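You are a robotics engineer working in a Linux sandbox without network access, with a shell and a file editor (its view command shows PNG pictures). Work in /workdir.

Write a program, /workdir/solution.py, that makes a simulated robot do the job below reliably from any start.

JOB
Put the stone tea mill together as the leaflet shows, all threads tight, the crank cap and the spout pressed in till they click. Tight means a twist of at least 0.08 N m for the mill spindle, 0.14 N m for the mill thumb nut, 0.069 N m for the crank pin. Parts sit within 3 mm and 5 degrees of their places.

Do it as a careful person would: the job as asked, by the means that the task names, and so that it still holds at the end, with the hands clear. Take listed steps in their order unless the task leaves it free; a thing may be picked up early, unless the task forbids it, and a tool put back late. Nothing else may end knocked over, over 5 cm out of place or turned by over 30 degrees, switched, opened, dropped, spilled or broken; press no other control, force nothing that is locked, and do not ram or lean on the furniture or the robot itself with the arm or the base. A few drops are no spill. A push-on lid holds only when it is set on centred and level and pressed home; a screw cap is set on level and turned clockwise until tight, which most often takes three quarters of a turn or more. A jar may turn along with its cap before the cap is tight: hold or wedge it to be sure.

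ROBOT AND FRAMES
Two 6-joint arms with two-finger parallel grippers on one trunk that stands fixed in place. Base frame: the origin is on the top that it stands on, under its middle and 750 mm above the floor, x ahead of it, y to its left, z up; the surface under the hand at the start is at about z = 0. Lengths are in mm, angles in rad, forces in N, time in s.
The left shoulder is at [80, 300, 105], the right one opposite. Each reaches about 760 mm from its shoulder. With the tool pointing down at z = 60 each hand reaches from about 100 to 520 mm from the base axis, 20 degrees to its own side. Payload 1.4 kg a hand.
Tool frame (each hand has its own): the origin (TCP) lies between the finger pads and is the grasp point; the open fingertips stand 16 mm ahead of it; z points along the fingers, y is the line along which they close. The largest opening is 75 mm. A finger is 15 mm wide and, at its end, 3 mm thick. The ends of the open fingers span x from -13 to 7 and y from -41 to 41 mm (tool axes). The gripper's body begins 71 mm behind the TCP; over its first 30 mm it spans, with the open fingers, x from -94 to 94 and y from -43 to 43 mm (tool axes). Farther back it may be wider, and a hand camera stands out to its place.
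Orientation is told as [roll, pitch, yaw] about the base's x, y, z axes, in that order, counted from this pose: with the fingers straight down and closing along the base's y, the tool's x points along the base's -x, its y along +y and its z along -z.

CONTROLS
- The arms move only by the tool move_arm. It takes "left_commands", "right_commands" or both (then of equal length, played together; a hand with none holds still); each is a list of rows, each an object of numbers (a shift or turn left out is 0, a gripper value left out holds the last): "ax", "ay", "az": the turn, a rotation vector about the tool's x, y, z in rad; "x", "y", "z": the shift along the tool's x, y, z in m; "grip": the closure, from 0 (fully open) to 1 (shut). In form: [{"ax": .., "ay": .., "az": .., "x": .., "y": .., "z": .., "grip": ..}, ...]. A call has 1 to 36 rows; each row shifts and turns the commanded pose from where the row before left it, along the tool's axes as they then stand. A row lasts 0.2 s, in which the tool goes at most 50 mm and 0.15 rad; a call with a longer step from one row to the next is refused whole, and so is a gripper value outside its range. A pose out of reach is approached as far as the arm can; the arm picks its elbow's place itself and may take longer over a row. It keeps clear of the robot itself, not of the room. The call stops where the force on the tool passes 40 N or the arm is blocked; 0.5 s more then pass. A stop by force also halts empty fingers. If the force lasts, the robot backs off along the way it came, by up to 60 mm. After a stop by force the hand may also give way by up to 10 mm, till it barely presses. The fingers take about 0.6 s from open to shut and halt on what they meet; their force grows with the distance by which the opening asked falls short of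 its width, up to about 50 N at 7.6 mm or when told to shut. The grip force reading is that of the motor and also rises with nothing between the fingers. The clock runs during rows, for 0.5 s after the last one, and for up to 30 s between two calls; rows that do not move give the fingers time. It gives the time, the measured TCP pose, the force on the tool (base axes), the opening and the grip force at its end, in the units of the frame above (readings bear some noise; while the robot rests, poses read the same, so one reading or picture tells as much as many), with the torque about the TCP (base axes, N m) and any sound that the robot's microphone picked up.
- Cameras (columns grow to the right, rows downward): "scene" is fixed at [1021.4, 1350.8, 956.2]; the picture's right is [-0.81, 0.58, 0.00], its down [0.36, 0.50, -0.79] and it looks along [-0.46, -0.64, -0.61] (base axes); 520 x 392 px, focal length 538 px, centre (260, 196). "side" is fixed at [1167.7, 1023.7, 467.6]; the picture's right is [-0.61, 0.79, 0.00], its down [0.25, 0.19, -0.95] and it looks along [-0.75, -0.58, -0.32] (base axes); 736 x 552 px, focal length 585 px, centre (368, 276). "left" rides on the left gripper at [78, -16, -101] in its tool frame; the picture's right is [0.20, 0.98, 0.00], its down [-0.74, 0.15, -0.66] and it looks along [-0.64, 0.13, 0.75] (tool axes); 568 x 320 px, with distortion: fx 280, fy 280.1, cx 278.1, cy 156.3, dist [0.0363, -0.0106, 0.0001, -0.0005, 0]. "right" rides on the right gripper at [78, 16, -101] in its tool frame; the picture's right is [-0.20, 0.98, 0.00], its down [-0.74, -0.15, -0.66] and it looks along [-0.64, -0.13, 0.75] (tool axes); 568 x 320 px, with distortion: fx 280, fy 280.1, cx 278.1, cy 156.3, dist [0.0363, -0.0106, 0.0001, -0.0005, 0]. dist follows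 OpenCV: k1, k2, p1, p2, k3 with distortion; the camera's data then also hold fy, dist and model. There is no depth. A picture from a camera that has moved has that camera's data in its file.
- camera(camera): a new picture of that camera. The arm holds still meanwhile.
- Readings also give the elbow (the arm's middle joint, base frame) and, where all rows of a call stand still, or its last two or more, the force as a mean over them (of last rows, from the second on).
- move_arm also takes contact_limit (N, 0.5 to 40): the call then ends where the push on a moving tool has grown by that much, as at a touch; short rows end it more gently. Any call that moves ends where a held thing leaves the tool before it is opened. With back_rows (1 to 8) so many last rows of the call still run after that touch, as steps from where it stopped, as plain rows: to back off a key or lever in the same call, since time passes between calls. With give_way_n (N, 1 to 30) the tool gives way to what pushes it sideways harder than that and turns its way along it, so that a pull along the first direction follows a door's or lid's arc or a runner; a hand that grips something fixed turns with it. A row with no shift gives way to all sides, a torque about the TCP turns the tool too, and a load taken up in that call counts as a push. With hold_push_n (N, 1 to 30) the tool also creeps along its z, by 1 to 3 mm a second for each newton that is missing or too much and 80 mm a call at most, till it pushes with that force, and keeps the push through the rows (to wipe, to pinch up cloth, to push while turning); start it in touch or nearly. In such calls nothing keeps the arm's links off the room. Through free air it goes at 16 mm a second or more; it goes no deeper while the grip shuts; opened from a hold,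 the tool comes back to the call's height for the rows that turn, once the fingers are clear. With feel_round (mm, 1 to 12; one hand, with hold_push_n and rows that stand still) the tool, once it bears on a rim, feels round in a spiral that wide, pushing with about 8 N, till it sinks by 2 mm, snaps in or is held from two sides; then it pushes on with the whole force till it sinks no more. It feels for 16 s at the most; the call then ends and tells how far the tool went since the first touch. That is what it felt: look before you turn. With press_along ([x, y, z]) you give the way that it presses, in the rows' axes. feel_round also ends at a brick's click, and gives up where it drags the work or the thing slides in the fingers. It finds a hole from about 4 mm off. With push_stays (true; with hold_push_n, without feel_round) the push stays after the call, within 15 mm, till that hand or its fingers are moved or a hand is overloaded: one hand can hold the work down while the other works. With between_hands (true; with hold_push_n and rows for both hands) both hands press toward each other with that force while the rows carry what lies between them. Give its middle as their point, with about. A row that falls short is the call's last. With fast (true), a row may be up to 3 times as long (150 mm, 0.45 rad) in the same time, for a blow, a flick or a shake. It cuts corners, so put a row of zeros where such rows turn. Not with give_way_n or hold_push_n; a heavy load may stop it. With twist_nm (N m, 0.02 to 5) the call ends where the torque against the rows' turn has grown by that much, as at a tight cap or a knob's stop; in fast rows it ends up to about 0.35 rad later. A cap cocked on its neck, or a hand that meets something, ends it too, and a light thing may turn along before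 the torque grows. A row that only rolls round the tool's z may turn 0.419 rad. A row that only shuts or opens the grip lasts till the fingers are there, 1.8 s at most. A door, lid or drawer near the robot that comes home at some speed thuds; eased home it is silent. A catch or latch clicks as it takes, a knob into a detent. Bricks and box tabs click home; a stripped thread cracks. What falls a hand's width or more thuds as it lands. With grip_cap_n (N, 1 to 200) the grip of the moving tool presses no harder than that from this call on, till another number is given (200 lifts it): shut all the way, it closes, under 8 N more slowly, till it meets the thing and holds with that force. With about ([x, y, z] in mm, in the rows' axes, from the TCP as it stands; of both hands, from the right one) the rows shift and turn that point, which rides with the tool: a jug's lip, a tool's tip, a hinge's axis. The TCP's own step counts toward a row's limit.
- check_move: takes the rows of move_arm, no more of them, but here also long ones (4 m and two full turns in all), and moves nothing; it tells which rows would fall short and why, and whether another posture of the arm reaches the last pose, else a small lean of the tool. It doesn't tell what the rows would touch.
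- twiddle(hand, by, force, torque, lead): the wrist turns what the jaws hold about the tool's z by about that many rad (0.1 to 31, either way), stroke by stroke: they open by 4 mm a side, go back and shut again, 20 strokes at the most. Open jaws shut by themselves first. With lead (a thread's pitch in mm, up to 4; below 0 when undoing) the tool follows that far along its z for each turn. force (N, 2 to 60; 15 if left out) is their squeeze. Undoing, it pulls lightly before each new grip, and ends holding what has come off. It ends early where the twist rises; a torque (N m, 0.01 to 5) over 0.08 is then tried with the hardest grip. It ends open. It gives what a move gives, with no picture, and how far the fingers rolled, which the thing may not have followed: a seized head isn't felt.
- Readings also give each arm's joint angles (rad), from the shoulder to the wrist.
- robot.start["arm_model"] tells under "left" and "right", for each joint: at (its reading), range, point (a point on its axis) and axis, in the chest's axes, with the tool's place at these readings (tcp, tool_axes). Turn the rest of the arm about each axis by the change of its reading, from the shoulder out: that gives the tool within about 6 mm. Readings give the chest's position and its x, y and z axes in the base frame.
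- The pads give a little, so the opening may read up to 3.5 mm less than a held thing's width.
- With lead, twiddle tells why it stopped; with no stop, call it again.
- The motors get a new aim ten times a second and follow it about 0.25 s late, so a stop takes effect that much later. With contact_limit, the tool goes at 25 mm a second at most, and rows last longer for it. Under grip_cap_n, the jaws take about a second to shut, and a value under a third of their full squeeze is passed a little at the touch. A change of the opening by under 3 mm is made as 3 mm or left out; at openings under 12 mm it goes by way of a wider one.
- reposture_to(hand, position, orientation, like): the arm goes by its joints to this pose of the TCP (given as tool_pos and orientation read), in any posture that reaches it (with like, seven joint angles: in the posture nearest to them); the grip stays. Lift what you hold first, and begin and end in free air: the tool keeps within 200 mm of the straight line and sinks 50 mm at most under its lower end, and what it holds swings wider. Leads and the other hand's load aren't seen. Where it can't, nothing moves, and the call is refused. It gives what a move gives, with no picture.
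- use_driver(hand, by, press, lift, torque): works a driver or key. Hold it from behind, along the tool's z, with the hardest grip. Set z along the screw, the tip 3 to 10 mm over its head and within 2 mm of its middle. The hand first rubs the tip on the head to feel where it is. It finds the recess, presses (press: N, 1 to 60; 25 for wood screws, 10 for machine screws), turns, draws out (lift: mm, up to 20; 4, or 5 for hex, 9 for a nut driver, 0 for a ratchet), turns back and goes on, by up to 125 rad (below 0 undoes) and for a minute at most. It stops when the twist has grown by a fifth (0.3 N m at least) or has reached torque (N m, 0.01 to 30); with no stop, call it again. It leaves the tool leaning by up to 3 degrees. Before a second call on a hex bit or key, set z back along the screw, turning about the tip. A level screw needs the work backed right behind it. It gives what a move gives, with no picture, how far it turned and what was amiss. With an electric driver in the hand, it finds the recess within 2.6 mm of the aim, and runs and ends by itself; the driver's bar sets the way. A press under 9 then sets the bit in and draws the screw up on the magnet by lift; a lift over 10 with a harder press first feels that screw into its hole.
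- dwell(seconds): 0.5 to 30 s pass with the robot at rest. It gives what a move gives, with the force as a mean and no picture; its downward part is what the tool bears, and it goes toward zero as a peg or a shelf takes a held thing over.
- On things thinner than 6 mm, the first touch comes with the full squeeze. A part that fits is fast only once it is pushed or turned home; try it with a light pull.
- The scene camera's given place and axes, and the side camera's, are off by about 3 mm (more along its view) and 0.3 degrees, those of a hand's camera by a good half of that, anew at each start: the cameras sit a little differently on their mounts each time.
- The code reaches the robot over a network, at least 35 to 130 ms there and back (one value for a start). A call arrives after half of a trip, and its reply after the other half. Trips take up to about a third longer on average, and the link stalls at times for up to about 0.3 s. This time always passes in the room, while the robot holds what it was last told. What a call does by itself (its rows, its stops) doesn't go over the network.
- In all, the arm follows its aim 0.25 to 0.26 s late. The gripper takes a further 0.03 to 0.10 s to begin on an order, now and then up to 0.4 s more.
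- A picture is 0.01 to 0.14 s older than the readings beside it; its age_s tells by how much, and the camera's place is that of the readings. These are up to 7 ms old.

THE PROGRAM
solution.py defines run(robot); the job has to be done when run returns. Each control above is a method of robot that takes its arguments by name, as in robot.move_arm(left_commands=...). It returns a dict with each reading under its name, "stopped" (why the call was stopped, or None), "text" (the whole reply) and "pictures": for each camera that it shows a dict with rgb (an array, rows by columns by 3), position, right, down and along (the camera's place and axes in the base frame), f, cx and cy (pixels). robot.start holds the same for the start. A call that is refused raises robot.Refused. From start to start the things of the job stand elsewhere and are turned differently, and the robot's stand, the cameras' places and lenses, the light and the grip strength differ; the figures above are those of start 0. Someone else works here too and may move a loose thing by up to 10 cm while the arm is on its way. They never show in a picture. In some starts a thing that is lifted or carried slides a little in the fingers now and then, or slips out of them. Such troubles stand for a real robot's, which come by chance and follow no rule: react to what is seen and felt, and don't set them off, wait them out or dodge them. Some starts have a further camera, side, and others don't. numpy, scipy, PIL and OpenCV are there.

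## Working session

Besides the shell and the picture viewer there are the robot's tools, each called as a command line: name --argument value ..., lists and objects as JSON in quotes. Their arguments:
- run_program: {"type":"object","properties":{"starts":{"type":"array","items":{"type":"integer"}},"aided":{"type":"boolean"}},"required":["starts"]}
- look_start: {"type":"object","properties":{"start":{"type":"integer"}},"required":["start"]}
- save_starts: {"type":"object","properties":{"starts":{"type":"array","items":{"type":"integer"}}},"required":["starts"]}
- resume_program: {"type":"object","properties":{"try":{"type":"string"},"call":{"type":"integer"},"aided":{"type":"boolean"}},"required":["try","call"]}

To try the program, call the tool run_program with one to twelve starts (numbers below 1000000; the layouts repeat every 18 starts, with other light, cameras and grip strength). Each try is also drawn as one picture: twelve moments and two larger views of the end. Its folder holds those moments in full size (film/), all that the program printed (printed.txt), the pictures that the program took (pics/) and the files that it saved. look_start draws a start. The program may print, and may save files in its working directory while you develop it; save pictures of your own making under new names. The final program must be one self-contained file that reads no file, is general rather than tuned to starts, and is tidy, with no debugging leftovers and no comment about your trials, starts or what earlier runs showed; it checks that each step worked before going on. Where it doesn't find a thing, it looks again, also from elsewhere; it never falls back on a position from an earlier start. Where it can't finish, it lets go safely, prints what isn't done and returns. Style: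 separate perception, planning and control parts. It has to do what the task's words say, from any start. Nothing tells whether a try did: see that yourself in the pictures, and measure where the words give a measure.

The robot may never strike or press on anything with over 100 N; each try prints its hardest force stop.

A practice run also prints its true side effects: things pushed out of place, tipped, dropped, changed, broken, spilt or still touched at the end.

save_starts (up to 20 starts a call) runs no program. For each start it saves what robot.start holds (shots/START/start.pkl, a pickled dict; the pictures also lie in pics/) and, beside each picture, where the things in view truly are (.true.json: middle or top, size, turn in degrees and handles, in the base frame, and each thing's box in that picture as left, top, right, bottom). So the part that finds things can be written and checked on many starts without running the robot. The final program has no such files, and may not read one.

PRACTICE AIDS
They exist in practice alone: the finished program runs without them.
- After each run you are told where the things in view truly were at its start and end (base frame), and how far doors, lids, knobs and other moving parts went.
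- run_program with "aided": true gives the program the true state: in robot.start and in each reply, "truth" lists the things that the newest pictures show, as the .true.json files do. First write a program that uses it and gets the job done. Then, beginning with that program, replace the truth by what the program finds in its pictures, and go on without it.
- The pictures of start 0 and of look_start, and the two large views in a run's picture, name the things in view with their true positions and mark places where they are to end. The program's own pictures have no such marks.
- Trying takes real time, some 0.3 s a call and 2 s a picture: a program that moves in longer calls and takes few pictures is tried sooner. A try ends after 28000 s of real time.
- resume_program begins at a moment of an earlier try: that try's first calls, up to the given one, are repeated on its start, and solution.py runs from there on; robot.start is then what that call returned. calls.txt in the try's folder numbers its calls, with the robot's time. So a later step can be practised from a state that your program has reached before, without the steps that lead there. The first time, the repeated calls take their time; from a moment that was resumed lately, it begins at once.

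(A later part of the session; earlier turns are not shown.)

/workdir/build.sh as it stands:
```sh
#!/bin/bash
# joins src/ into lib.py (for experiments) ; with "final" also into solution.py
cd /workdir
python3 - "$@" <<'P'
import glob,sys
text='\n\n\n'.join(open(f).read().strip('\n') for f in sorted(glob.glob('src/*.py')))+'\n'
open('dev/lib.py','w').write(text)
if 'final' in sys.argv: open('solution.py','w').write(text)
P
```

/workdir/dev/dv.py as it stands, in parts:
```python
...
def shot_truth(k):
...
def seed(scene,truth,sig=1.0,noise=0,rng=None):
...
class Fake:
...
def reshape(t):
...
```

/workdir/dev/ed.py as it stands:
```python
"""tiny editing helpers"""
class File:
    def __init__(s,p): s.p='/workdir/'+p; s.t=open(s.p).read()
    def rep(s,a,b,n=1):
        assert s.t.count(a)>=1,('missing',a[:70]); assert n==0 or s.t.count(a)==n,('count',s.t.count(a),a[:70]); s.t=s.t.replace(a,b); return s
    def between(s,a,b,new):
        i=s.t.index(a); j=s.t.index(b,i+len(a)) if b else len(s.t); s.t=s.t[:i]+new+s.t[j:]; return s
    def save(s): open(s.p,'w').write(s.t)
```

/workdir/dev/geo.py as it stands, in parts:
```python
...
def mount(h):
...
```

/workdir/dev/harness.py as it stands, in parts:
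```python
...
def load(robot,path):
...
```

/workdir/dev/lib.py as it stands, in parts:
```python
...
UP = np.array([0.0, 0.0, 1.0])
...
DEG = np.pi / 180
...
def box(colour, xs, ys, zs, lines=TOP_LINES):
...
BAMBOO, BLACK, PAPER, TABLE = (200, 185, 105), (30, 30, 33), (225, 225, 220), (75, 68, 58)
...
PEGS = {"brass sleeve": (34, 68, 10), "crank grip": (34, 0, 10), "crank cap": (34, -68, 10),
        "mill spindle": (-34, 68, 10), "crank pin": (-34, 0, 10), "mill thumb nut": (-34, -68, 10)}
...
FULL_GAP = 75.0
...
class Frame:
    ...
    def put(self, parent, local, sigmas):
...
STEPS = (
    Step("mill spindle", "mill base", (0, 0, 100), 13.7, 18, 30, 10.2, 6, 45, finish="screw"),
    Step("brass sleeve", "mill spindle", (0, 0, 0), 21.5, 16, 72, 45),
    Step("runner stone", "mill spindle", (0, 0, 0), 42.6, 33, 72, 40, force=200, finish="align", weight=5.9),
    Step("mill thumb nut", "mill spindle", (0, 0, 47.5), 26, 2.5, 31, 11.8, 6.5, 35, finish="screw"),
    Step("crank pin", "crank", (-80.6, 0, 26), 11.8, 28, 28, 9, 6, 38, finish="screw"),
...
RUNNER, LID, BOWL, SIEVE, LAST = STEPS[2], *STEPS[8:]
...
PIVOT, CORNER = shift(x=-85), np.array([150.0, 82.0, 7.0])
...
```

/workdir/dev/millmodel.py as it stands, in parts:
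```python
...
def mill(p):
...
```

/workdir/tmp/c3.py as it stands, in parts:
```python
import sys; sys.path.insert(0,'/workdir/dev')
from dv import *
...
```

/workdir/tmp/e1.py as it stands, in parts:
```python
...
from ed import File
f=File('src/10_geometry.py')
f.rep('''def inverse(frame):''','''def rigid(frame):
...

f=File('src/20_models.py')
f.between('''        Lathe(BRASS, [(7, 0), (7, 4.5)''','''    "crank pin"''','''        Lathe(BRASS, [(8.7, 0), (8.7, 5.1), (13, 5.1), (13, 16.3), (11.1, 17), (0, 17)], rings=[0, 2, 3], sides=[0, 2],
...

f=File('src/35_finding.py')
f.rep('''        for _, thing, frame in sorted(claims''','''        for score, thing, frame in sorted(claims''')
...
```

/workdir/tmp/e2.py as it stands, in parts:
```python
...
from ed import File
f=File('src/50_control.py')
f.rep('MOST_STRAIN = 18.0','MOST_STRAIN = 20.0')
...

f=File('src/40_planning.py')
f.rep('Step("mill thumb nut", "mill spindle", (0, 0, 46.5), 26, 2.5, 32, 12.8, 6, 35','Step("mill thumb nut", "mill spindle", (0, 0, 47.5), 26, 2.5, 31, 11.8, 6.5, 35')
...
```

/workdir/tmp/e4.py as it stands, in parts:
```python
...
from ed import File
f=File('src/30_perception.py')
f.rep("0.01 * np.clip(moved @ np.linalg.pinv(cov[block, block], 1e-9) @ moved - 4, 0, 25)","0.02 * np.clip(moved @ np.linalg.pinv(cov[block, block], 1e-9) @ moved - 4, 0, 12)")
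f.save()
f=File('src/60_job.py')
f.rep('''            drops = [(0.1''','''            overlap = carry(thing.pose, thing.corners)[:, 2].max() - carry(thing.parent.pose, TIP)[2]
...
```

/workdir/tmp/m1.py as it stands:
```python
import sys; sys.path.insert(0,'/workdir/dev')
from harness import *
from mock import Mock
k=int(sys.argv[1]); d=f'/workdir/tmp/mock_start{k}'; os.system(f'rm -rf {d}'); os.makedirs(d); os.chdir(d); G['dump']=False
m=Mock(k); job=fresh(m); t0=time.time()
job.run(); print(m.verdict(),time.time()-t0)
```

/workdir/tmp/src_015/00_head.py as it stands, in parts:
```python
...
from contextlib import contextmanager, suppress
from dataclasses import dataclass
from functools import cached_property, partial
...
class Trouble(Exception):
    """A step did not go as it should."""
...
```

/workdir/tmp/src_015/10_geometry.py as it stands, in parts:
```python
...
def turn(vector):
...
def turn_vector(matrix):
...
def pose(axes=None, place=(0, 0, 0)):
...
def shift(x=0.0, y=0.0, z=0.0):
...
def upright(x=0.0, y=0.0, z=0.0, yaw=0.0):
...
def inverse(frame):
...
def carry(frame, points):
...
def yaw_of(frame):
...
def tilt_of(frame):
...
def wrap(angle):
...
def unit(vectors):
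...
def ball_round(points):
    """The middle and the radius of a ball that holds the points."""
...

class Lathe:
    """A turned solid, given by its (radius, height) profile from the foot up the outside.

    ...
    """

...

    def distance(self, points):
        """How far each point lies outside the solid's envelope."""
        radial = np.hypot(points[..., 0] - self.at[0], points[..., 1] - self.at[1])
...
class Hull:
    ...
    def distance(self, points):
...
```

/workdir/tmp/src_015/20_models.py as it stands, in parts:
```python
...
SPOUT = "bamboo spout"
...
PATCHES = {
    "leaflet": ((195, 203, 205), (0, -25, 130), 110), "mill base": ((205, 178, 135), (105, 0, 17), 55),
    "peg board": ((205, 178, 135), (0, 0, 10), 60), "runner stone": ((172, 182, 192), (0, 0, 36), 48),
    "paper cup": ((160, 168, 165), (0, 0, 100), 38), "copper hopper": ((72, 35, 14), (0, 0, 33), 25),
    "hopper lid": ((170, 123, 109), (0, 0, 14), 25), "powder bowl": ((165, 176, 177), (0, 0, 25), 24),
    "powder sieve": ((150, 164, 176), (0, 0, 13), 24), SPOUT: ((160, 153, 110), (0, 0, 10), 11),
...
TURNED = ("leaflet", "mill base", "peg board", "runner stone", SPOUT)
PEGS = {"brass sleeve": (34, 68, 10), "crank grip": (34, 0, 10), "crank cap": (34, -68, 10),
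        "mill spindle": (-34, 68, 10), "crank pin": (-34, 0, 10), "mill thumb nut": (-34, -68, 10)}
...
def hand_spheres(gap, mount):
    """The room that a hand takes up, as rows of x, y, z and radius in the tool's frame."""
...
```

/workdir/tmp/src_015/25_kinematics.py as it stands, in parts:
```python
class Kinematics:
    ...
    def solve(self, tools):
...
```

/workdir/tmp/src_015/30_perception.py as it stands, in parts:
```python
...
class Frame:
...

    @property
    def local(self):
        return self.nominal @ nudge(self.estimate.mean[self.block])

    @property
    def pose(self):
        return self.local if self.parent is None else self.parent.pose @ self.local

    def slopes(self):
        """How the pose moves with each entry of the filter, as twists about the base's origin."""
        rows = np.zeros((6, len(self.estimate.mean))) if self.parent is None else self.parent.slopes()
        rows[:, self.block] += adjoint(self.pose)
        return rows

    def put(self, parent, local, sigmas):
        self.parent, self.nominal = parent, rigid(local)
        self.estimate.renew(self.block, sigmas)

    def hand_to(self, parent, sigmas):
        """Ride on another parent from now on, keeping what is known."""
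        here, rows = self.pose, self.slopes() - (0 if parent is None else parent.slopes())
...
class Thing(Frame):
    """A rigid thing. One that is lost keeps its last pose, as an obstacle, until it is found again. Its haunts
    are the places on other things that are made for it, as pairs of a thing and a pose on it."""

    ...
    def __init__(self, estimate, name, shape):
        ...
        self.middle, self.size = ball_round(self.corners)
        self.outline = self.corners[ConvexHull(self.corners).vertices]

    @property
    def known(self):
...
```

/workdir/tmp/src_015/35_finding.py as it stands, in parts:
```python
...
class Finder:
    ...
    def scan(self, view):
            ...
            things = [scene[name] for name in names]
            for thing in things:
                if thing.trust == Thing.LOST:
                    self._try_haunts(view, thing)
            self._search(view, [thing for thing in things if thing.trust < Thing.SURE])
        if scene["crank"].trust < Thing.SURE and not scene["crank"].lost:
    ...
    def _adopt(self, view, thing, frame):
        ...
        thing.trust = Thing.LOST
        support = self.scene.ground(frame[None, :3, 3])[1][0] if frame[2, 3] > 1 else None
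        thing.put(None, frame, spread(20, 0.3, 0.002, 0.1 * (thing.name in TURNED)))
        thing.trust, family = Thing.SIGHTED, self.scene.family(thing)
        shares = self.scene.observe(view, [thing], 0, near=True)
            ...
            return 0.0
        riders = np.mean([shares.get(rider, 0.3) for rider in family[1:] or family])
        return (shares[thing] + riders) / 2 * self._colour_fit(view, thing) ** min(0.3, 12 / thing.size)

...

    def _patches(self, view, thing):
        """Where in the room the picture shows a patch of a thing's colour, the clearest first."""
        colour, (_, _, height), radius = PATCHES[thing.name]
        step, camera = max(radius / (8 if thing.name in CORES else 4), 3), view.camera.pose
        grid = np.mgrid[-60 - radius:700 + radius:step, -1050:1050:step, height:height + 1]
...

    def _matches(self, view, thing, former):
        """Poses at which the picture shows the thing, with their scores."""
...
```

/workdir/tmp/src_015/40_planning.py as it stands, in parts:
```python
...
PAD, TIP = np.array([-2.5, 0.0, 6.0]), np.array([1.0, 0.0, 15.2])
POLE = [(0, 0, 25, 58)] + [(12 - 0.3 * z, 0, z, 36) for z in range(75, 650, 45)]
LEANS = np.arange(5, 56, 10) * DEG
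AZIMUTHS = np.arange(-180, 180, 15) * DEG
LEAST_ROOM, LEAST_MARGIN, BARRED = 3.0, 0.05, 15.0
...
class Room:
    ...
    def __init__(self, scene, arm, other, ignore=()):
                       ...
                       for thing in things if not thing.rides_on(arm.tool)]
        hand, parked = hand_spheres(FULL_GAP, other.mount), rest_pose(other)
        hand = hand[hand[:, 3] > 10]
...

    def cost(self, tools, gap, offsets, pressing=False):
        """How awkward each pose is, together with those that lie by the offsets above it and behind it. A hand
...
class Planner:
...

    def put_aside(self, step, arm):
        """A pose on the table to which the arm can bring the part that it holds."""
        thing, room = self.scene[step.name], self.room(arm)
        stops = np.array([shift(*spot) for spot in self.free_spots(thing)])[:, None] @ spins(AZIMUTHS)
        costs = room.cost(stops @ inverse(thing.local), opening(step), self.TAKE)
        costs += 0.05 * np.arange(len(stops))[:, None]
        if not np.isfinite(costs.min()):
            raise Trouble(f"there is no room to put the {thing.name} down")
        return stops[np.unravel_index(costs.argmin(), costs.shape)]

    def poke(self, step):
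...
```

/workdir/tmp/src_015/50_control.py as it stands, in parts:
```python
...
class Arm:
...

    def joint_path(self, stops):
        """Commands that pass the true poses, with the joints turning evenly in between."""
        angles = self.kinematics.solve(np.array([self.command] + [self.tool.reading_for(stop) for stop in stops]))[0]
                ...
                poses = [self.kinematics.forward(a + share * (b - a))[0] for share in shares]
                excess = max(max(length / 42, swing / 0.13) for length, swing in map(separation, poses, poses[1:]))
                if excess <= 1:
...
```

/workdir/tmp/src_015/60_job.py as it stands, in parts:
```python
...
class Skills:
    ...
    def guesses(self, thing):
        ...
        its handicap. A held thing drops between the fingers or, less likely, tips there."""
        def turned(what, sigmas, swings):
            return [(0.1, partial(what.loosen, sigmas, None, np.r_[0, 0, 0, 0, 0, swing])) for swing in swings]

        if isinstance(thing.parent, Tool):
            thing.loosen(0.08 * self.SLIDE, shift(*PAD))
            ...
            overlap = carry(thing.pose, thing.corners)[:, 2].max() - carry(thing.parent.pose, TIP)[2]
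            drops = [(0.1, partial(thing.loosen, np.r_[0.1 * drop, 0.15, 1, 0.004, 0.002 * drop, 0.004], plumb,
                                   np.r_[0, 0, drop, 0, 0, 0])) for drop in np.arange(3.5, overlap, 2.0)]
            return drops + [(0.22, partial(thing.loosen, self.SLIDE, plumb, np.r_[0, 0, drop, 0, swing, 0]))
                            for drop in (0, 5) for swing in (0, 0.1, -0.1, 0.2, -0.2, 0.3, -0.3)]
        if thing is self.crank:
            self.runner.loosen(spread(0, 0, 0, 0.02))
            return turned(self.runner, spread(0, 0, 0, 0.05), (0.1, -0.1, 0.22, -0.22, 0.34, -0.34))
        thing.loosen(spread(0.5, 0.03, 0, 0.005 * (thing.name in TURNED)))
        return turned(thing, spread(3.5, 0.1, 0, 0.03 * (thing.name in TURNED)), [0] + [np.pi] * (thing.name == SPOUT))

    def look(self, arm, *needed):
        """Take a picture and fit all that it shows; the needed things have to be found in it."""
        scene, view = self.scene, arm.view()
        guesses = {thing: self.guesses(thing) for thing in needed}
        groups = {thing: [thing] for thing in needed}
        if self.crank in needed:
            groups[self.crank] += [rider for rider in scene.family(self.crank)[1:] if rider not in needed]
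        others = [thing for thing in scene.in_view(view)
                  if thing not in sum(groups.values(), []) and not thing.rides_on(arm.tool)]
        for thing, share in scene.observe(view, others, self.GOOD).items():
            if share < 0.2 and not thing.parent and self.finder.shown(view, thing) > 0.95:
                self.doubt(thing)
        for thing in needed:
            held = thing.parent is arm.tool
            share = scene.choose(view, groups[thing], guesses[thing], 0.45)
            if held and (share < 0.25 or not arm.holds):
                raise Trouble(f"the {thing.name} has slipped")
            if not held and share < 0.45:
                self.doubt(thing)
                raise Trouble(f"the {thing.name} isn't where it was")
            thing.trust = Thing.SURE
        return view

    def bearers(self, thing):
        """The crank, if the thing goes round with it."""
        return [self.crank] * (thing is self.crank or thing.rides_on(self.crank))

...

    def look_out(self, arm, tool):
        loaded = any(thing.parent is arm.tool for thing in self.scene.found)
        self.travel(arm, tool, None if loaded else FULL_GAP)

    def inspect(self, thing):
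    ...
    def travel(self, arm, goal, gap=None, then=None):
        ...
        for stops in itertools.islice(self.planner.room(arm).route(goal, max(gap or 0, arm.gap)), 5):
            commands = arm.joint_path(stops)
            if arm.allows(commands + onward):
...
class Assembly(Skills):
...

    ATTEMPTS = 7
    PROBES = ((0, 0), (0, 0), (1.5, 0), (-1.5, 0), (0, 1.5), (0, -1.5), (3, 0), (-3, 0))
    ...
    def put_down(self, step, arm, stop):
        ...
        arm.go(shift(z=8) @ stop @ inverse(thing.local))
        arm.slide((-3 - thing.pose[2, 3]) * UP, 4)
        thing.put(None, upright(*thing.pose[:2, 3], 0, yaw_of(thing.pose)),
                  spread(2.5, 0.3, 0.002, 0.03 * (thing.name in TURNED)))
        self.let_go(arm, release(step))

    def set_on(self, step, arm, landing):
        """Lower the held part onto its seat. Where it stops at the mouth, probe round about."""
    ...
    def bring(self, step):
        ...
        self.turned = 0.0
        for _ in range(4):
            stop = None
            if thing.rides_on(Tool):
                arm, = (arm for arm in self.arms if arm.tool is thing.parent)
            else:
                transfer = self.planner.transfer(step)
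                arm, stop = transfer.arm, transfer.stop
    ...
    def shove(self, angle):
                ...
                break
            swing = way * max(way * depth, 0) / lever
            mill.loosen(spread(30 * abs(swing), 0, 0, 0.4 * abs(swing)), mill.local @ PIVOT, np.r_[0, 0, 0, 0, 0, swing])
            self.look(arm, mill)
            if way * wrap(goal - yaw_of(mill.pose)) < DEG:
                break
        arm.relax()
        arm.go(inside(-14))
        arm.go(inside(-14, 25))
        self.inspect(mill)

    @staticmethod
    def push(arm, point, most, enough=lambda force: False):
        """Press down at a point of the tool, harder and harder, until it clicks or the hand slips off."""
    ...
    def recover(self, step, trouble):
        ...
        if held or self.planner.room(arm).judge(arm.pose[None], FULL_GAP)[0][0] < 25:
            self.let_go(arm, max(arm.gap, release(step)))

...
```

```bash
cd /workdir && cat > tmp/ed4.py <<'P'
import sys; sys.path.insert(0,'/workdir/dev')
from ed import File
f=File('src/40_planning.py')
f.rep('''POLE = [(0, 0, 25, 58)] + [(12 - 0.3 * z, 0, z, 36) for z in range(75, 650, 45)]
LEANS = np.arange(5, 56, 10) * DEG
''','''POLE = [(12 - 0.3 * z, 0, z, 36) for z in range(120, 650, 45)]
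POLE_FOOT = [Lathe(BLACK, [(42, 0), (42, 94), (0, 94)])]
ARM_FOOT = [box(BLACK, (-39, 39), (-111, 111), (0, 59)), Lathe(BLACK, [(60, 0), (60, 140), (0, 140)])]
LEANS = np.arange(-25, 56, 10) * DEG
''')
f.between('''        hand, parked = hand_spheres(FULL_GAP, other.mount), rest_pose(other)''','''    def cost(self, tools, gap''','''        self.feet = [(shape, shift(*-place), place + 50 * UP, 130) for shape, place in
                     [(POLE_FOOT, np.zeros(3))] + [(ARM_FOOT, np.r_[one.kinematics.base, 0]) for one in (arm, other)]]
        hand, parked = hand_spheres(FULL_GAP, other.mount), rest_pose(other)
        hand = hand[hand[:, 3] > 10]
        self.robot = np.vstack([POLE, other.kinematics.spheres(other.kinematics.solve(parked[None])[0])[0] + (0, 0, 0, 6),
                                np.c_[carry(parked, hand[:, :3]), hand[:, 3] + 10], (*parked[:3, 3], 60)])

    @staticmethod
    def _keep_off(free, points, radii, solids):
        """Lessen the room round each sphere to what the solids leave it."""
        for shape, to_local, middle, size in solids:
            near = np.nonzero(((points - middle) ** 2).sum(-1) < (size + radii + 30) ** 2)
            if len(near[0]):
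                local = carry(to_local, points[near])
                free[near] = np.minimum(free[near], np.min([s.distance(local) for s in shape], 0) - radii[near[1]])

    def judge(self, tools, gap, carried=False):
        """For each pose: the room left round hand and arm (mm), and the joints' margin (rad)."""
        angles, margin = self.arm.tool.angles_for(tools)
        room, reached = np.zeros(len(tools)), np.flatnonzero(margin > -0.1)
        hand = hand_spheres(gap, self.arm.mount)
        hand = np.vstack([hand] + [np.c_[corners, np.zeros(len(corners))] for corners in self.load * carried])
        points = hand[:, :3] @ tools[reached, :3, :3].transpose(0, 2, 1) + tools[reached, None, :3, 3]
        links = self.arm.kinematics.spheres(angles[reached])
        points, radii = np.concatenate([points, links[..., :3]], 1), np.r_[hand[:, 3], np.full(links.shape[1], 50.0)]
        free, own = points[..., 2] - radii, slice(len(hand))
        self._keep_off(free, points, radii, self.solids)
        self._keep_off(free[:, own], points[:, own], radii[own], self.feet)
        upper_arm = links[:, None, :3] - (0, 0, 0, 8)
        for spheres, bulk in ((self.robot, radii > 10), (upper_arm, np.flatnonzero(radii[own] > 10))):
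            apart = np.linalg.norm(points[:, bulk, None] - spheres[..., :3], axis=-1) - spheres[..., 3]
            free[:, bulk] = np.minimum(free[:, bulk], apart.min(-1) - radii[bulk])
        room[reached] = free.min(1)
        return room, margin

''')
f.save()
P
cp -r src tmp/src_015b; python3 tmp/ed4.py && ./build.sh && cat > tmp/c4.py <<'P'
import sys; sys.path.insert(0,'/workdir/dev')
from dv import *
pos,neg,why,sh=pickle.load(open('tmp/posneg.pkl','rb'))
job=Assembly(Fake(0)); arm=job.arms[0]; room=job.planner.room(arm)
t0=time.time()
for n,T in (('pos',pos[::10]),('neg',neg[~why]),('other',neg[why])):
    r=room.judge(T,75)[0]; print(n,np.percentile(r,[0,1,5,10,50,75,90,95,99]))
print(time.time()-t0)
r=room.judge(neg,75)[0]
for i in np.flatnonzero((r>9)&~why)[:40]:
    q=arm.kinematics.solve(neg[i])[0]
    print(neg[i][:3,3],neg[i][:3,2],r[i].round(0),q, carry(neg[i],arm.mount[:3,3]).round())
P
python3 tmp/c4.py
```

```text
pos [-10.4   -1.47   5.19  10.26  40.47  71.49  99.47 113.67 120.69]
neg [-26.49 -15.46 -11.34  -9.13  -2.92   0.16   3.44   5.99  11.27]
other [-15.82 -13.83 -10.77  -8.45   0.17  12.87  20.98  24.47  31.01]
1.4593970775604248
[ 25.82  -4.93 196.19] [-0.4  -0.67 -0.63] 24.0 [ 1.49 -0.4   2.06  0.7   1.1  -0.43] [ 78. 112. 199.]
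[ 48.68  87.41 127.7 ] [ 0.6  -0.1  -0.79] 17.0 [ 1.94 -0.17  2.    1.47  2.21  1.83] [-75.  91. 160.]
[-22.11 115.91  67.45] [ 0.04 -0.02 -1.  ] 12.0 [ 1.82 -0.24  2.25  1.11  1.62  1.35] [-103.  138.  164.]
[191.   331.55  52.87] [ 0.03  0.3  -0.95] 9.0 [-0.18 -0.58  2.5   1.14  1.86  1.28] [197. 226. 126.]
[ 14.24  -2.57 215.22] [-0.44 -0.58 -0.69] 15.0 [ 1.53 -0.31  1.87  0.9   1.08 -0.52] [ 79. 108. 227.]
[164.3  216.74  43.46] [ 0.24  0.12 -0.96] 9.0 [ 0.69 -0.58  2.54  1.08  1.82  1.15] [ 81. 156. 119.]
[ 56.43 -50.91  38.47] [-0.38  0.05 -0.92] 12.0 [1.3  0.53 1.63 1.15 1.21 1.14] [ 21. -62. 161.]
[ 41.89   6.75 126.95] [-0.06  0.11 -0.99] 16.0 [1.53 0.34 1.45 1.47 1.51 0.46] [ -3.  56. 237.]
[ 56.65 108.92 131.45] [ 0.34  0.01 -0.94] 9.0 [ 2.06 -0.15  2.05  1.42  1.88 -1.04] [ 95. 126. 253.]
[ 25.83 191.33  95.95] [ 0.1   0.32 -0.94] 10.0 [ 1.88 -0.11  2.16  1.43  1.57 -0.  ] [ 23. 234. 217.]
[142.69  95.57  96.73] [ 0.52 -0.   -0.86] 18.0 [ 1.76 -0.13  2.25  1.13  2.1  -1.12] [152. 130. 220.]
[ 46.89  24.26 142.32] [-0.27 -0.41 -0.87] 9.0 [ 1.53 -0.24  1.99  0.96  1.28 -0.57] [ 99. 131. 192.]
[ 28.27 123.79  64.34] [-0.02 -0.05 -1.  ] 12.0 [ 1.78 -0.21  2.25  1.06  1.56 -0.14] [ 41. 207. 161.]
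[ 22.39  -8.69 136.87] [-0.61 -0.33 -0.73] 12.0 [ 1.44 -0.09  1.94  0.96  0.87 -1.09] [125.  65. 156.]
[ 81.52  37.96 131.7 ] [ 0.66 -0.34 -0.68] 9.0 [ 1.84 -0.23  2.09  1.06  2.38  1.28] [-39.  81. 142.]
[ 36.02  29.95 126.8 ] [ 0.02 -0.02 -1.  ] 12.0 [1.55 0.08 1.73 1.31 1.6  0.88] [-37.  68. 225.]
[18.21 92.03 38.79] [-0.71 -0.34 -0.62] 13.0 [ 1.26 -0.35  2.59  0.74  0.67 -1.36] [127. 161.  39.]
[-11.56 153.57 124.37] [ 0.09  0.1  -0.99] 9.0 [ 2.1  -0.13  1.98  1.42  1.6  -0.15] [ 15. 214. 234.]
[186.71 304.9   47.04] [ 0.12 -0.16 -0.98] 10.0 [ 0.02 -0.59  2.53  1.07  1.42 -0.88] [115. 371. 130.]
[ 53.69 142.22  46.8 ] [-0.28  0.49 -0.83] 11.0 [1.36 0.32 2.05 1.34 1.4  0.26] [ 36. 141. 174.]
[ 35.51 -37.57 138.71] [-0.43 -0.65 -0.62] 12.0 [ 1.45 -0.26  2.19  0.45  1.04 -0.49] [ 92.  78. 140.]
[-16.71 156.33  66.45] [-0. -0. -1.] 28.0 [ 1.98 -0.24  2.27  1.11  1.57  0.3 ] [-23. 236. 167.]
```

```bash
cd /workdir && cat > tmp/p7.py <<'P'
import sys; sys.path.insert(0,'/workdir/dev')
from dv import *
rng=np.random.default_rng(int(sys.argv[1])); N=int(sys.argv[2])
for k in map(int,sys.argv[3:]):
    job=Assembly(Fake(k)); sc=job.scene; seed(sc,shot_truth(k)); P=job.planner
    job.finder.stands+=[p[:2] for t in sc.found if not t.parent for p in carry(t.pose,t.outline[t.outline[:,2]<5])]
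    out=[]; t0=time.time()
    for st in STEPS:
        th=sc[st.name]; mover=th.parent or th
        if st is BOWL:
            a=P.swing(); job.mill.loosen(np.zeros(6),job.mill.local@PIVOT,np.r_[0,0,0,0,0,a]); out.append('swing%.0f'%(a/DEG))
        costs=[]
        for n in range(N+1):
            before=sc.state
            if n:
                fam=sc.family(mover)
                while True:
                    d=rng.uniform(30,100); a=rng.uniform(0,7); T=shift(d*np.cos(a),d*np.sin(a))@mover.pose
                    pts=carry(T,mover.outline)
                    if all(o.distance(pts).min()>8 for o in sc.found if o not in fam) and min(np.hypot(*(pts[:,:2]-c).T).min() for c in((0,0),(60,300),(60,-300)))>65 and not ((abs(pts[:,0]-60)<45)&(abs(abs(pts[:,1])-300)<115)).any(): break
                mover.nominal=T
            try: t=P.transfer(st); costs.append('%.1f%s'%(t.cost,'r'*(t.stop is not None)))
            except Trouble: costs.append('FAIL(%.0f,%.0f)'%tuple(th.pose[:2,3]))
            sc.state=before
        if any('FAIL' in c or float(c.rstrip('r'))>4 for c in costs): out.append(st.name.split()[-1]+':'+','.join(costs))
        th.put(sc[st.host],inverse(sc[st.host].pose)@P.seat(st),np.zeros(6))
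    print(k,' | '.join(out),'t%.0f'%(time.time()-t0),flush=True)
P
export OMP_NUM_THREADS=1; (python3 tmp/p7.py 0 3 0 1 2 3 4 5 6 7 8 > tmp/o0.txt 2>&1 &  python3 tmp/p7.py 1 3 9 10 11 12 13 14 15 16 17 > tmp/o1.txt 2>&1; wait); cat tmp/o0.txt tmp/o1.txt
```

```text
0 swing21 | spout:2.2,5.3,7.9r,6.2r t14
1 swing0 t18
2 swing0 | spout:1.6,1.7,2.4,4.3r t14
3 swing21 | spout:4.6r,4.6r,4.6r,4.6r t13
4 swing39 | spout:3.6,4.7,8.1r,3.1 t13
5 swing36 | spout:4.5r,5.7r,4.4r,4.7r t13
6 swing42 | spout:2.9,4.9r,2.8,8.0r t10
7 swing0 t10
8 swing0 | spout:2.6,1.7,1.7,4.6r t17
9 swing39 | spout:2.9,2.4,5.8r,4.7r t12
10 swing0 t14
11 swing0 t13
12 swing0 | spout:4.4r,4.2r,5.2r,4.3r t19
13 swing0 | spout:6.0r,7.6r,2.0,FAIL(152,-256) t14
14 swing30 | spout:2.8,2.0,2.0,6.8 t15
15 swing0 t12
16 nut:0.9,FAIL(164,229),0.9,0.9 | swing0 t18
17 swing0 | spout:1.6,4.3r,1.6,1.7 t14
```

```bash
cd /workdir && python3 - <<'P'
import sys; sys.path.insert(0,'/workdir/dev')
from dv import *
for k in range(18):
    T=shot_truth(k)
    print(k,' '.join('%s(%.0f,%.0f)'%(n.split()[-1],*t['centre'][:2]) for n,t in T.items() if n not in PEGS and n!='leaflet'))
P
grep -n "scan" runs/015_start55/log.txt | cut -c1-400 | head -3;  grep -n "scan" runs/015_start55/log.txt | cut -c1-400 | tail -3; grep -n "TROUBLE" runs/015_start55/log.txt | cut -c1-200
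```

```text
0 base(278,500) stone(468,688) hopper(117,558) lid(203,826) bowl(517,156) sieve(415,155) spout(462,421) cup(388,-293) board(341,287) cup(397,-53)
1 base(315,-73) stone(229,-313) hopper(506,-213) lid(441,-339) bowl(75,122) sieve(169,262) spout(178,-129) board(251,145) cup(203,453)
2 base(257,-131) stone(170,-370) hopper(357,-342) lid(352,-463) bowl(21,138) sieve(182,249) spout(58,-122) cup(153,403) board(196,88)
3 base(279,495) stone(425,747) hopper(131,655) lid(167,811) bowl(471,155) sieve(318,122) spout(430,470) cup(391,-293) board(344,272) cup(397,-53)
4 base(278,576) stone(379,850) hopper(136,787) lid(147,906) bowl(447,238) sieve(335,254) spout(444,541) cup(388,-192) board(344,369) cup(397,47)
5 base(281,568) stone(375,833) hopper(102,700) lid(193,828) bowl(402,239) sieve(316,202) spout(470,546) cup(388,-192) board(338,355) cup(397,47)
6 base(304,593) stone(461,833) hopper(91,676) lid(169,817) bowl(430,214) sieve(318,237) spout(448,583) cup(388,-192) board(350,370) cup(397,47)
7 base(299,-403) stone(246,-647) hopper(503,-525) lid(445,-619) bowl(199,-43) sieve(281,-29) spout(152,-475) cup(212,392) board(262,-155) cup(203,153)
8 base(296,-142) stone(197,-396) hopper(475,-289) lid(420,-382) bowl(194,248) sieve(282,205) spout(157,-222) cup(203,403) board(255,77)
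9 base(308,574) stone(432,839) hopper(137,708) lid(157,875) bowl(404,215) sieve(318,245) spout(445,550) cup(388,-192) board(338,355) cup(397,47)
10 base(313,-133) stone(205,-365) hopper(454,-244) lid(488,-338) bowl(199,227) sieve(282,241) spout(158,-219) cup(203,403) board(245,91)
11 base(304,-397) stone(212,-672) hopper(451,-537) lid(433,-705) bowl(157,-25) sieve(256,-1) spout(184,-435) cup(212,392) board(251,-155) cup(203,153)
12 base(316,-195) stone(190,-455) hopper(477,-362) lid(456,-455) bowl(202,197) sieve(282,155) spout(168,-165) cup(203,353) board(242,24)
13 base(256,-143) stone(182,-379) hopper(363,-328) lid(375,-459) bowl(20,139) sieve(188,217) spout(101,-177) cup(153,403) board(196,69)
14 base(292,508) stone(388,747) hopper(215,690) lid(204,770) bowl(516,180) sieve(362,140) spout(470,516) cup(388,-292) board(348,261) cup(397,-53)
15 base(308,-125) stone(199,-406) hopper(425,-307) lid(444,-403) bowl(92,136) sieve(157,225) spout(160,-207) cup(203,403) board(262,95)
16 base(302,-102) stone(212,-350) hopper(459,-272) lid(440,-404) bowl(179,241) sieve(274,302) spout(136,-53) board(244,128) cup(203,453)
17 base(298,-104) stone(192,-333) hopper(459,-250) lid(428,-359) bowl(167,231) sieve(280,230) spout(103,-50) cup(203,453) board(249,102)
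3:   3        scan base!0.93(322,-32) board!1.03(256,146) stone?0.90(230,-290) hopper!0.92(510,-213) lid?0.83(445,-339) bowl?0.80(80,124) sieve?0.78(174,263) spout?0.59(181,-129) cup- leaflet!0.75(668,-128) cup- cpu7.2
5:   6        scan base!0.93(321,-32) board!1.03(256,146) stone!0.94(229,-290) hopper!0.92(509,-213) lid!0.93(443,-340) bowl?0.80(79,124) sieve?0.78(173,263) spout?0.59(180,-130) cup- leaflet!0.75(668,-127) cup- cpu4.4
7:   9        scan base!0.93(318,-31) board!1.03(253,147) stone!0.94(225,-289) hopper!0.92(506,-213) lid!0.93(439,-339) bowl!1.03(77,125) sieve!1.05(172,265) spout?0.59(177,-128) cup- leaflet!0.75(665,-127) cup- cpu3.0
15:  21        scan base!0.93(318,-31) board!1.03(253,147) stone!0.94(225,-289) hopper!0.92(505,-213) lid!0.93(439,-339) bowl!1.03(76,125) sieve!1.05(171,265) spout!0.83(177,-127) cup?0.44(598,-308) leaflet!0.75(665,-127) cup- cpu0.6
17:  24        scan base!0.93(318,-31) board!1.03(253,147) stone!0.94(225,-289) hopper!0.92(505,-213) lid!0.93(439,-339) bowl!1.03(76,125) sieve!1.05(171,265) spout!0.83(177,-127) cup?0.84(217,693) leaflet!0.75(665,-127) cup?1.08(207,455) cpu1.0
20:  29        scan base!0.93(318,-31) board!1.03(253,147) stone!0.94(225,-289) hopper!0.92(505,-213) lid!0.93(439,-339) bowl!1.03(76,125) sieve!1.05(171,265) spout!0.83(177,-127) cup!1.03(220,688) leaflet!0.75(665,-127) cup!1.05(210,449) cpu0.7
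818:TROUBLE powder sieve | the right arm has no clear way | call 714 in bring.pick.reach_for.travel
828:TROUBLE powder sieve | the right arm has no clear way | call 720 in bring.pick.reach_for.travel
837:TROUBLE powder sieve | the left arm is at the end of its reach | call 727 in bring.pick.reach_for.go
849:TROUBLE powder sieve | the left arm has no clear way | call 735 in bring.pick.reach_for.travel
860:TROUBLE powder sieve | the right arm has no clear way | call 743 in bring.pick.reach_for.travel
870:TROUBLE powder sieve | the right arm has no clear way | call 749 in bring.pick.reach_for.travel
879:TROUBLE powder sieve | the left arm is at the end of its reach | call 756 in bring.pick.reach_for.go
```

```bash
cd /workdir && cat > tmp/ed5.py <<'P'
import sys; sys.path.insert(0,'/workdir/dev')
from ed import File
f=File('src/00_head.py'); f.rep('from dataclasses import dataclass','from dataclasses import dataclass, replace').save()

f=File('src/10_geometry.py')
f.rep('''class Lathe:''','''def laid(points, tip):
    """The pose in which a body, tipped by a rotation vector, lies on the origin."""
    tipped = points @ turn(tip).T
    return pose(turn(tip), np.r_[-ball_round(tipped)[0][:2], -tipped[:, 2].min()])


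class Lathe:''').save()

f=File('src/20_models.py')
f.rep('''PEGS = {''','''# The turns, in degrees, by which a part may have fallen over.
FALLS = {"mill spindle": [(0, 90, 0)], "brass sleeve": [(0, 90, 0)], "mill thumb nut": [(0, 90, 0)],
         "crank pin": [(0, 94, 0)], "crank grip": [(0, 90, 0)], "crank cap": [(0, 90, 0)],
         "copper hopper": [(0, 82, 0)], SPOUT: [(90, 0, 0), (-90, 0, 0)]}
PEGS = {''').save()

f=File('src/30_perception.py')
f.rep('''    are the places on other things that are made for it, as pairs of a thing and a pose on it."""''',
'''    are the places on other things that are made for it, as pairs of a thing and a pose on it. Its rests are the
    ways in which it can lie on the origin, the upright one first."""''')
f.rep('''        self.outline = self.corners[ConvexHull(self.corners).vertices]
''','''        self.outline = self.corners[ConvexHull(self.corners).vertices]
        self.rests = [np.eye(4)] + [laid(self.corners, np.array(fall) * DEG) for fall in FALLS.get(name, ())]
''')
f.rep('''    def distance(self, points):
        """How far each point lies outside the thing."""''','''    @property
    def rest(self):
        return max(self.rests, key=lambda rest: rest[2, :3] @ self.pose[2, :3])

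    @property
    def fallen(self):
        return self.rest is not self.rests[0]

    def stir(self, across, along=0.0, yaw=0.0, swing=0.0):
        """Allow for a chance move on what it lies on, after a guessed swing about the vertical."""
        level = shift(*carry(self.local @ inverse(self.rest), (0, 0, 0)))
        self.loosen(spread(across, along, 0, yaw * (self.name in TURNED or self.fallen)), level, np.r_[[0] * 5, swing])

    def lay(self, frame, across, yaw):
        """Take it to lie at about this pose, by itself."""
        self.put(None, frame, spread(0.3, 0.3, 0.002, 0))
        self.stir(across, 0, yaw)

    def distance(self, points):
        """How far each point lies outside the thing."""''')
f.save()

f=File('src/35_finding.py')
f.rep('''        for thing in things:
            for score, frame in self._matches(view, thing, former.get(thing)):
''','''        for thing in things:
            for score, frame in [match for rest in (thing.rests if thing.handled else thing.rests[:1])
                                 for match in self._matches(view, thing, rest, former.get(thing))]:
''')
f.rep('''        support = self.scene.ground(frame[None, :3, 3])[1][0] if frame[2, 3] > 1 else None
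        thing.put(None, frame, spread(20, 0.3, 0.002, 0.1 * (thing.name in TURNED)))
''','''        raised = carry(frame, thing.corners)[:, 2].min() > 2
        support = self.scene.ground(carry(frame, [thing.middle]))[1][0] if raised else None
        thing.lay(frame, 20, 0.1)
''')
f.rep('''        riders = np.mean([shares.get(rider, 0.3) for rider in family[1:] or family])
''','''        riders = [shares[rider] for rider in family[1:] or family if rider in shares]
        riders = np.mean(riders + [0.3] * (len(shares) < len(family)))
''')
f.rep('''    def _patches(self, view, thing):
        """Where in the room the picture shows a patch of a thing's colour, the clearest first."""
        colour, (_, _, height), radius = PATCHES[thing.name]
''','''    def _patches(self, view, thing, height):
        """Where the picture shows a patch of a thing's colour, so high over the ground; the clearest first."""
        colour, _, radius = PATCHES[thing.name]
''')
f.between('''    def _matches(self''',None,'''    def _matches(self, view, thing, rest, former):
        """Poses at which the picture shows the thing, lying in this way, with their scores."""
        fallen, patch = rest is not thing.rests[0], carry(rest, PATCHES[thing.name][1])
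        yaws, swings, count = ([0], [0], 10)
        if fallen or thing.name in TURNED:
            yaws, swings, count = self.YAWS, np.linspace(-7, 7, 5) * DEG, 5
        frames = [upright(*place, yaw) @ shift(*-patch) @ rest for place in self._patches(view, thing, patch[2])[:count]
                  for yaw in yaws] + [former] * (former is not None and former[2, :3] @ rest[2, :3] > 0.8)
        rough = sorted((self._slide(view, thing, frame, 16, 0.6) for frame in frames), key=lambda match: -match[0])
        before, matches = self.scene.state, []
        for frame in itertools.islice((frame for score, frame in rough if score and self._vacant(thing, frame)), 4):
            outline, frame = max((self._slide(view, thing, frame @ inverse(rest) @ upright(yaw=swing) @ rest, 40, 0.1)
                                  for swing in swings), key=lambda match: match[0])
            fit = self._adopt(view, thing, frame)
            if fit >= self.LIKELY:
                matches.append((fit + 0.4 * (outline - 0.7) - 0.05 * fallen, frame))
            self.scene.state = before
        return matches
''')
f.save()

f=File('src/40_planning.py')
f.rep('''    def put_aside(self, step, arm):''','''    def righting(self, step):
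        """The carry that stands a fallen part up on the table. The hand rolls it about the line along which the
        fingers close, and a squat part drops the last bit. Failing that, it is laid down more handily."""
        thing = self.scene[step.name]
        rest, tip = thing.rest, turn_vector(thing.rest[:3, :3])
        x, y, z = carry(rest, (0, 0, 4 if step.name == SPOUT else step.tip + 12))
        grasps = np.array([inverse(rest) @ upright(x, y, 0, np.arctan2(*tip[:2]) + flip) @ hold(max(z - 10, 1), lean)
                           for flip in (0, np.pi) for lean in np.arange(-35, 46, 10) * DEG])
        steady = np.arctan2(np.abs(thing.corners[thing.corners[:, 2] < 1, 1]).max(), thing.middle[2])
        ways = list(itertools.product((0, 0.25, 0.5), (0, 5, 10) if step.name == SPOUT else (0, 2)))
        stands = np.array([shift(z=drop) @ laid(thing.corners, share * steady * unit(tip)) for share, drop in ways])
        demerits = np.array([6 * share ** 2 + 0.1 * drop for share, drop in ways])
        spots = np.array([shift(*spot) for spot in self.free_spots(thing)[:24:4]]).reshape(-1, 1, 4, 4)
        places = (spots @ spins(AZIMUTHS)).reshape(-1, 1, 4, 4)
        options = [Transfer(np.inf, None, None)]
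        for arm in self.arms if len(spots) else ():
            cost = partial(self.room(arm, thing).cost, gap=opening(step), offsets=self.TAKE)
            takes, lays = cost(thing.pose @ grasps), cost(places @ rest @ grasps)
            ups = np.array([(cost(places @ stands @ grasp) + demerits).ravel() for grasp in grasps])
            stops, handy = (places @ stands).reshape(-1, 4, 4), lays + (lays + ups.min(1)).min(1)[:, None] + 3
            for take, grasp, up, lay in zip(takes, grasps, ups, handy.T):
                options += [Transfer(take + up.min(), arm, grasp, stops[up.argmin()]),
                            Transfer(take + lay.min(), arm, grasp, places[lay.argmin(), 0] @ rest)]
        best = min(options, key=lambda option: option.cost)
        if best.arm is None:
            raise Trouble(f"no arm can stand the {step.name} up")
        return best

    def put_aside(self, step, arm):''')
f.rep('''        stops = np.array([shift(*spot) for spot in self.free_spots(thing)])[:, None] @ spins(AZIMUTHS)
        costs = room.cost(stops @ inverse(thing.local), opening(step), self.TAKE)
        costs += 0.05 * np.arange(len(stops))[:, None]
        if not np.isfinite(costs.min()):
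            raise Trouble(f"there is no room to put the {thing.name} down")
        return stops[np.unravel_index(costs.argmin(), costs.shape)]
''','''        for rest, spot in itertools.product(thing.rests, self.free_spots(thing)):
            stops = shift(*spot) @ spins(AZIMUTHS) @ rest
            costs = room.cost(stops @ inverse(thing.local), opening(step), self.TAKE)
            if costs.min() < BARRED:
                return stops[costs.argmin()]
        raise Trouble(f"there is no room to put the {thing.name} down")
''')
f.save()

f=File('src/50_control.py')
f.rep('''    def joint_path(self, stops):
        """Commands that pass the true poses, with the joints turning evenly in between."""''','''    def joint_path(self, stops, pace=42.0):
        """Commands that pass the true poses, pace apart at most, with the joints turning evenly in between."""''')
f.rep('max(length / 42, swing / 0.13)','max(length / pace, swing / 0.13)').save()

f=File('src/60_job.py')
f.between('''        def turned(what, sigmas, swings):''','''        if isinstance(thing.parent, Tool):''','')
f.between('''            drops = [(0.1, partial''','''    def bearers(self''','''            drops = [(0.1, partial(thing.loosen, np.r_[0.1 * drop, 0.15, 1, 0.004, 0.002 * drop, 0.004], plumb,
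                                   np.r_[0, 0, drop, 0, 0, 0])) for drop in np.arange(1.5, overlap, 2.0)]
            return drops + [(0.18 + abs(swing) / 2, partial(thing.loosen, self.SLIDE, plumb, np.r_[0, 0, drop, 0, swing, 0]))
                            for swing in (0, 0.1, -0.1, 0.2, -0.2, 0.3, -0.3) for drop in (0, 5)]
        if thing is self.crank:
            self.runner.stir(0, 0, 0.02)
            return [(0.1, partial(self.runner.stir, 0, 0, 0.05, swing)) for swing in (0.1, -0.1, 0.22, -0.22, 0.34, -0.34)]
        thing.stir(0.5, 0.03, 0.005)
        return [(0.1, partial(thing.stir, 3.5, 0.1, 0.03, swing)) for swing in [0] + [np.pi] * (thing.name == SPOUT)]

    def look(self, arm, *needed):
        """Take a picture and fit all that it shows; the needed things have to be found in it."""
        scene, view = self.scene, arm.view()
        guesses = {thing: self.guesses(thing) for thing in needed}
        groups = {thing: [thing] for thing in needed}
        if self.crank in needed:
            groups[self.crank] += [rider for rider in scene.family(self.crank)[1:] if rider not in needed]
        others = [thing for thing in scene.in_view(view)
                  if thing not in sum(groups.values(), []) and not thing.rides_on(arm.tool)]
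        riders = [thing for thing in others if any(map(thing.rides_on, needed))]
        for thing, share in scene.observe(view, [thing for thing in others if thing not in riders], self.GOOD).items():
            if share < 0.2 and not thing.parent and self.finder.shown(view, thing) > 0.95:
                self.doubt(thing)
        for thing in needed:
            held, least = thing.parent is arm.tool, 0.33 if thing is self.crank else 0.45
            share = scene.choose(view, groups[thing], guesses[thing], least)
            if held and (share < 0.25 or not arm.holds):
                raise Trouble(f"the {thing.name} has slipped")
            if not held and share < least:
                self.doubt(thing)
                raise Trouble(f"the {thing.name} isn't where it was")
            thing.trust = Thing.SURE
        scene.observe(view, riders, self.GOOD)
        return view

''')
f.rep('''    def look_out(self, arm, tool):
        loaded = any(thing.parent is arm.tool for thing in self.scene.found)
        self.travel(arm, tool, None if loaded else FULL_GAP)
''','''    def loaded(self, arm):
        return any(thing.parent is arm.tool for thing in self.scene.found)

    def look_out(self, arm, tool):
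        self.travel(arm, tool, None if self.loaded(arm) else FULL_GAP)
''')
f.rep('commands = arm.joint_path(stops)','commands = arm.joint_path(stops, 26 if self.loaded(arm) else 42)')
f.rep('ATTEMPTS = 7','ATTEMPTS = 10')
f.rep('''        arm.slide((-3 - thing.pose[2, 3]) * UP, 4)
        thing.put(None, upright(*thing.pose[:2, 3], 0, yaw_of(thing.pose)),
                  spread(2.5, 0.3, 0.002, 0.03 * (thing.name in TURNED)))
''','''        arm.slide((stop[2, 3] - 3 - thing.pose[2, 3]) * UP, 4)
        ground = thing.pose @ inverse(thing.rest)
        thing.lay(upright(*ground[:2, 3], 0, yaw_of(ground)) @ thing.rest, 2.5 + 10 * tilt_of(ground), 0.03)
''')
f.rep('''        for _ in range(4):
            stop = None
            if thing.rides_on(Tool):
                arm, = (arm for arm in self.arms if arm.tool is thing.parent)
            else:
''','''        for _ in range(5):
            stop = None
            if thing.rides_on(Tool):
                arm, = (arm for arm in self.arms if arm.tool is thing.parent)
            elif thing.fallen:
                self.stand_up(replace(step, width=65) if step.name == SPOUT else step)
                continue
            else:
''')
f.rep('''    def set_on(self, step, arm, landing):''','''    def stand_up(self, step):
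        transfer = self.planner.righting(step)
        self.pick(step, transfer.arm, transfer.grasp)
        self.put_down(step, transfer.arm, transfer.stop)
        self.look(transfer.arm, self.scene[step.name])

    def set_on(self, step, arm, landing):''')
f.between('''            swing = way * max(way * depth, 0) / lever
''','''    @staticmethod
    def push(''','''            swing = way * max(way * depth, 0) / lever
            mill.loosen(spread(30, 0, 0, 0.12) * np.sqrt(swing * angle), mill.local @ PIVOT, np.r_[[0] * 5, swing])
            if way * wrap(goal - yaw_of(mill.pose)) < DEG:
                break
        arm.relax()
        arm.go(inside(-14))
        arm.go(inside(-14, 25))
        with suppress(Trouble):
            self.inspect(mill)
        self.survey([mill])

''')
f.rep('''            self.let_go(arm, max(arm.gap, release(step)))''','''            self.let_go(arm, max(arm.gap, release(step)) * arm.holds)''')
f.save()
P
python3 tmp/ed5.py && ./build.sh && cat > tmp/p8.py <<'P'
import sys; sys.path.insert(0,'/workdir/dev')
from dv import *
rng=np.random.default_rng(int(sys.argv[1])); N=int(sys.argv[2])
for k in map(int,sys.argv[3:]):
    job=Assembly(Fake(k)); sc=job.scene; seed(sc,shot_truth(k)); P=job.planner
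    job.finder.stands+=[p[:2] for t in sc.found if not t.parent for p in carry(t.pose,t.outline[t.outline[:,2]<5])]
    out=[]; t0=time.time()
    for st in STEPS:
        th=sc[st.name]; costs=[]; home=th.pose[:3,3]
        for n in range(N*(st.name in FALLS)):
            before=sc.state
            while True:
                p=home+rng.uniform()*(job.mill.pose[:3,3]-home)+rng.normal(0,50,3)
                T=upright(*p[:2],0,rng.uniform(0,7))@th.rests[-1-(n%2)*(st.name==SPOUT)]; pts=carry(T,th.outline)
                if all(o.distance(pts).min()>8 for o in sc.found if o is not th) and min(np.hypot(*(pts[:,:2]-c).T).min() for c in((0,0),(60,300),(60,-300)))>65 and not ((abs(pts[:,0]-60)<45)&(abs(abs(pts[:,1])-300)<115)).any(): break
            th.lay(T,1,.01)
            try:
                t=P.righting(replace(st,width=65) if st.name==SPOUT else st)
                W=T@t.grasp; lean=lambda W:np.arcsin(W[2,0])/DEG
                costs.append('%.1f(%.0f>%.0f t%.0f)'%(t.cost,-lean(W),-lean(t.stop@t.grasp),tilt_of(t.stop)/DEG))
            except Trouble: costs.append('FAIL(%.0f,%.0f gap %.0f)'%(*th.pose[:2,3],min(o.distance(pts).min() for o in sc.found if o is not th)))
            sc.state=before
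        if costs: print(k,st.name.split()[-1],' '.join(costs),flush=True)
        th.put(sc[st.host],inverse(sc[st.host].pose)@P.seat(st),np.zeros(6))
    print('t%.0f'%(time.time()-t0))
P
export OMP_NUM_THREADS=1; (python3 tmp/p8.py 0 4 0 > tmp/o0.txt 2>&1 &  python3 tmp/p8.py 1 4 1 > tmp/o1.txt 2>&1; wait); cat tmp/o0.txt tmp/o1.txt
```

```text
0 spindle FAIL(173,341 gap 32) 6.7(-5>-5 t90) 6.9(-5>-5 t90) FAIL(174,247 gap 67)
0 sleeve 3.0(35>-48 t7) FAIL(171,286 gap 72) 2.7(-25>51 t14) 1.7(45>-45 t0)
0 nut FAIL(389,208 gap 9) 6.6(-5>-5 t90) 1.6(45>-34 t11) 2.5(35>-32 t23)
0 pin 1.5(45>-49 t0) 7.4(25>25 t94) 2.4(35>-55 t4) 6.8(-5>-5 t94)
0 grip FAIL(413,454 gap 19) FAIL(417,378 gap 10) 5.8(-5>-5 t90) FAIL(381,444 gap 17)
0 cap 7.5(-5>-5 t90) 6.8(5>5 t90) 7.2(5>5 t90) 7.3(-15>-15 t90)
0 hopper 2.0(-5>54 t23) 0.7(-25>57 t0) 0.8(25>-46 t11) FAIL(170,455 gap 8)
0 spout 4.0(-15>50 t25) 3.3(-35>42 t13) 7.7(15>15 t90) 8.5(-5>-5 t90)
t126
1 spindle FAIL(436,42 gap 8) 6.8(5>5 t90) 6.5(5>5 t90) 7.0(15>15 t90)
1 sleeve FAIL(457,-25 gap 51) 6.9(-5>-5 t90) FAIL(363,79 gap 13) FAIL(430,81 gap 9)
1 nut 2.4(35>-32 t23) FAIL(135,109 gap 8) 3.4(25>-42 t23) 6.1(-5>-5 t90)
1 pin 4.1(35>-55 t4) 1.7(45>-49 t0) 7.0(-5>-5 t94) 7.0(-15>-15 t94)
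1 grip 5.6(5>5 t90) 5.9(5>5 t90) 6.4(5>5 t90) 5.7(15>15 t90)
1 cap 1.8(45>-32 t13) 7.7(-5>-5 t90) FAIL(459,-24 gap 43) FAIL(204,61 gap 8)
1 hopper 3.4(5>-54 t23) 0.3(35>-47 t0) FAIL(406,-87 gap 9) 0.3(35>-47 t0)
1 spout 2.6(45>-32 t13) 2.6(45>-32 t13) 2.8(45>-32 t13) 2.5(45>-32 t13)
t100
```

```bash
cd /workdir && export OMP_NUM_THREADS=1; (python3 tmp/m1.py 1 > tmp/o0.txt 2>&1 &  python3 tmp/m1.py 4 > tmp/o1.txt 2>&1; wait); tail -n 8 tmp/o0.txt tmp/o1.txt; cat dev/full.py
```

```text
==> tmp/o0.txt <==
    ~~~~~~~~~~~~^^^^^^^^^^^^^^^^^^^^^^^^^^^^^^^^^^^^^^^^^^^^^^^^^^^^^^^^^^^^^^^
  File "/workdir/dev/lib.py", line 1074, in _search
    for match in self._matches(view, thing, rest, former.get(thing))]:
                 ~~~~~~~~~~~~~^^^^^^^^^^^^^^^^^^^^^^^^^^^^^^^^^^^^^^
  File "/workdir/dev/lib.py", line 1174, in _matches
    for yaw in yaws] + [former] * (former is not None and former[2, :3] @ rest[2, :3] > 0.8)
                       ~~~~~~~~~^~~~~~~~~~~~~~~~~~~~~~~~~~~~~~~~~~~~~~~~~~~~~~~~~~~~~~~~~~~~
TypeError: can't multiply sequence by non-int of type 'numpy.bool'

==> tmp/o1.txt <==
    ~~~~~~~~~~~~^^^^^^^^^^^^^^^^^^^^^^^^^^^^^^^^^^^^^^^^^^^^^^^^^^^^^^^^^^^^^^^
  File "/workdir/dev/lib.py", line 1074, in _search
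    for match in self._matches(view, thing, rest, former.get(thing))]:
                 ~~~~~~~~~~~~~^^^^^^^^^^^^^^^^^^^^^^^^^^^^^^^^^^^^^^
  File "/workdir/dev/lib.py", line 1174, in _matches
    for yaw in yaws] + [former] * (former is not None and former[2, :3] @ rest[2, :3] > 0.8)
                       ~~~~~~~~~^~~~~~~~~~~~~~~~~~~~~~~~~~~~~~~~~~~~~~~~~~~~~~~~~~~~~~~~~~~~
TypeError: can't multiply sequence by non-int of type 'numpy.bool'
import sys; sys.path.insert(0,'/workdir/dev')
from harness import *
def run(robot): fresh(robot).run()
```

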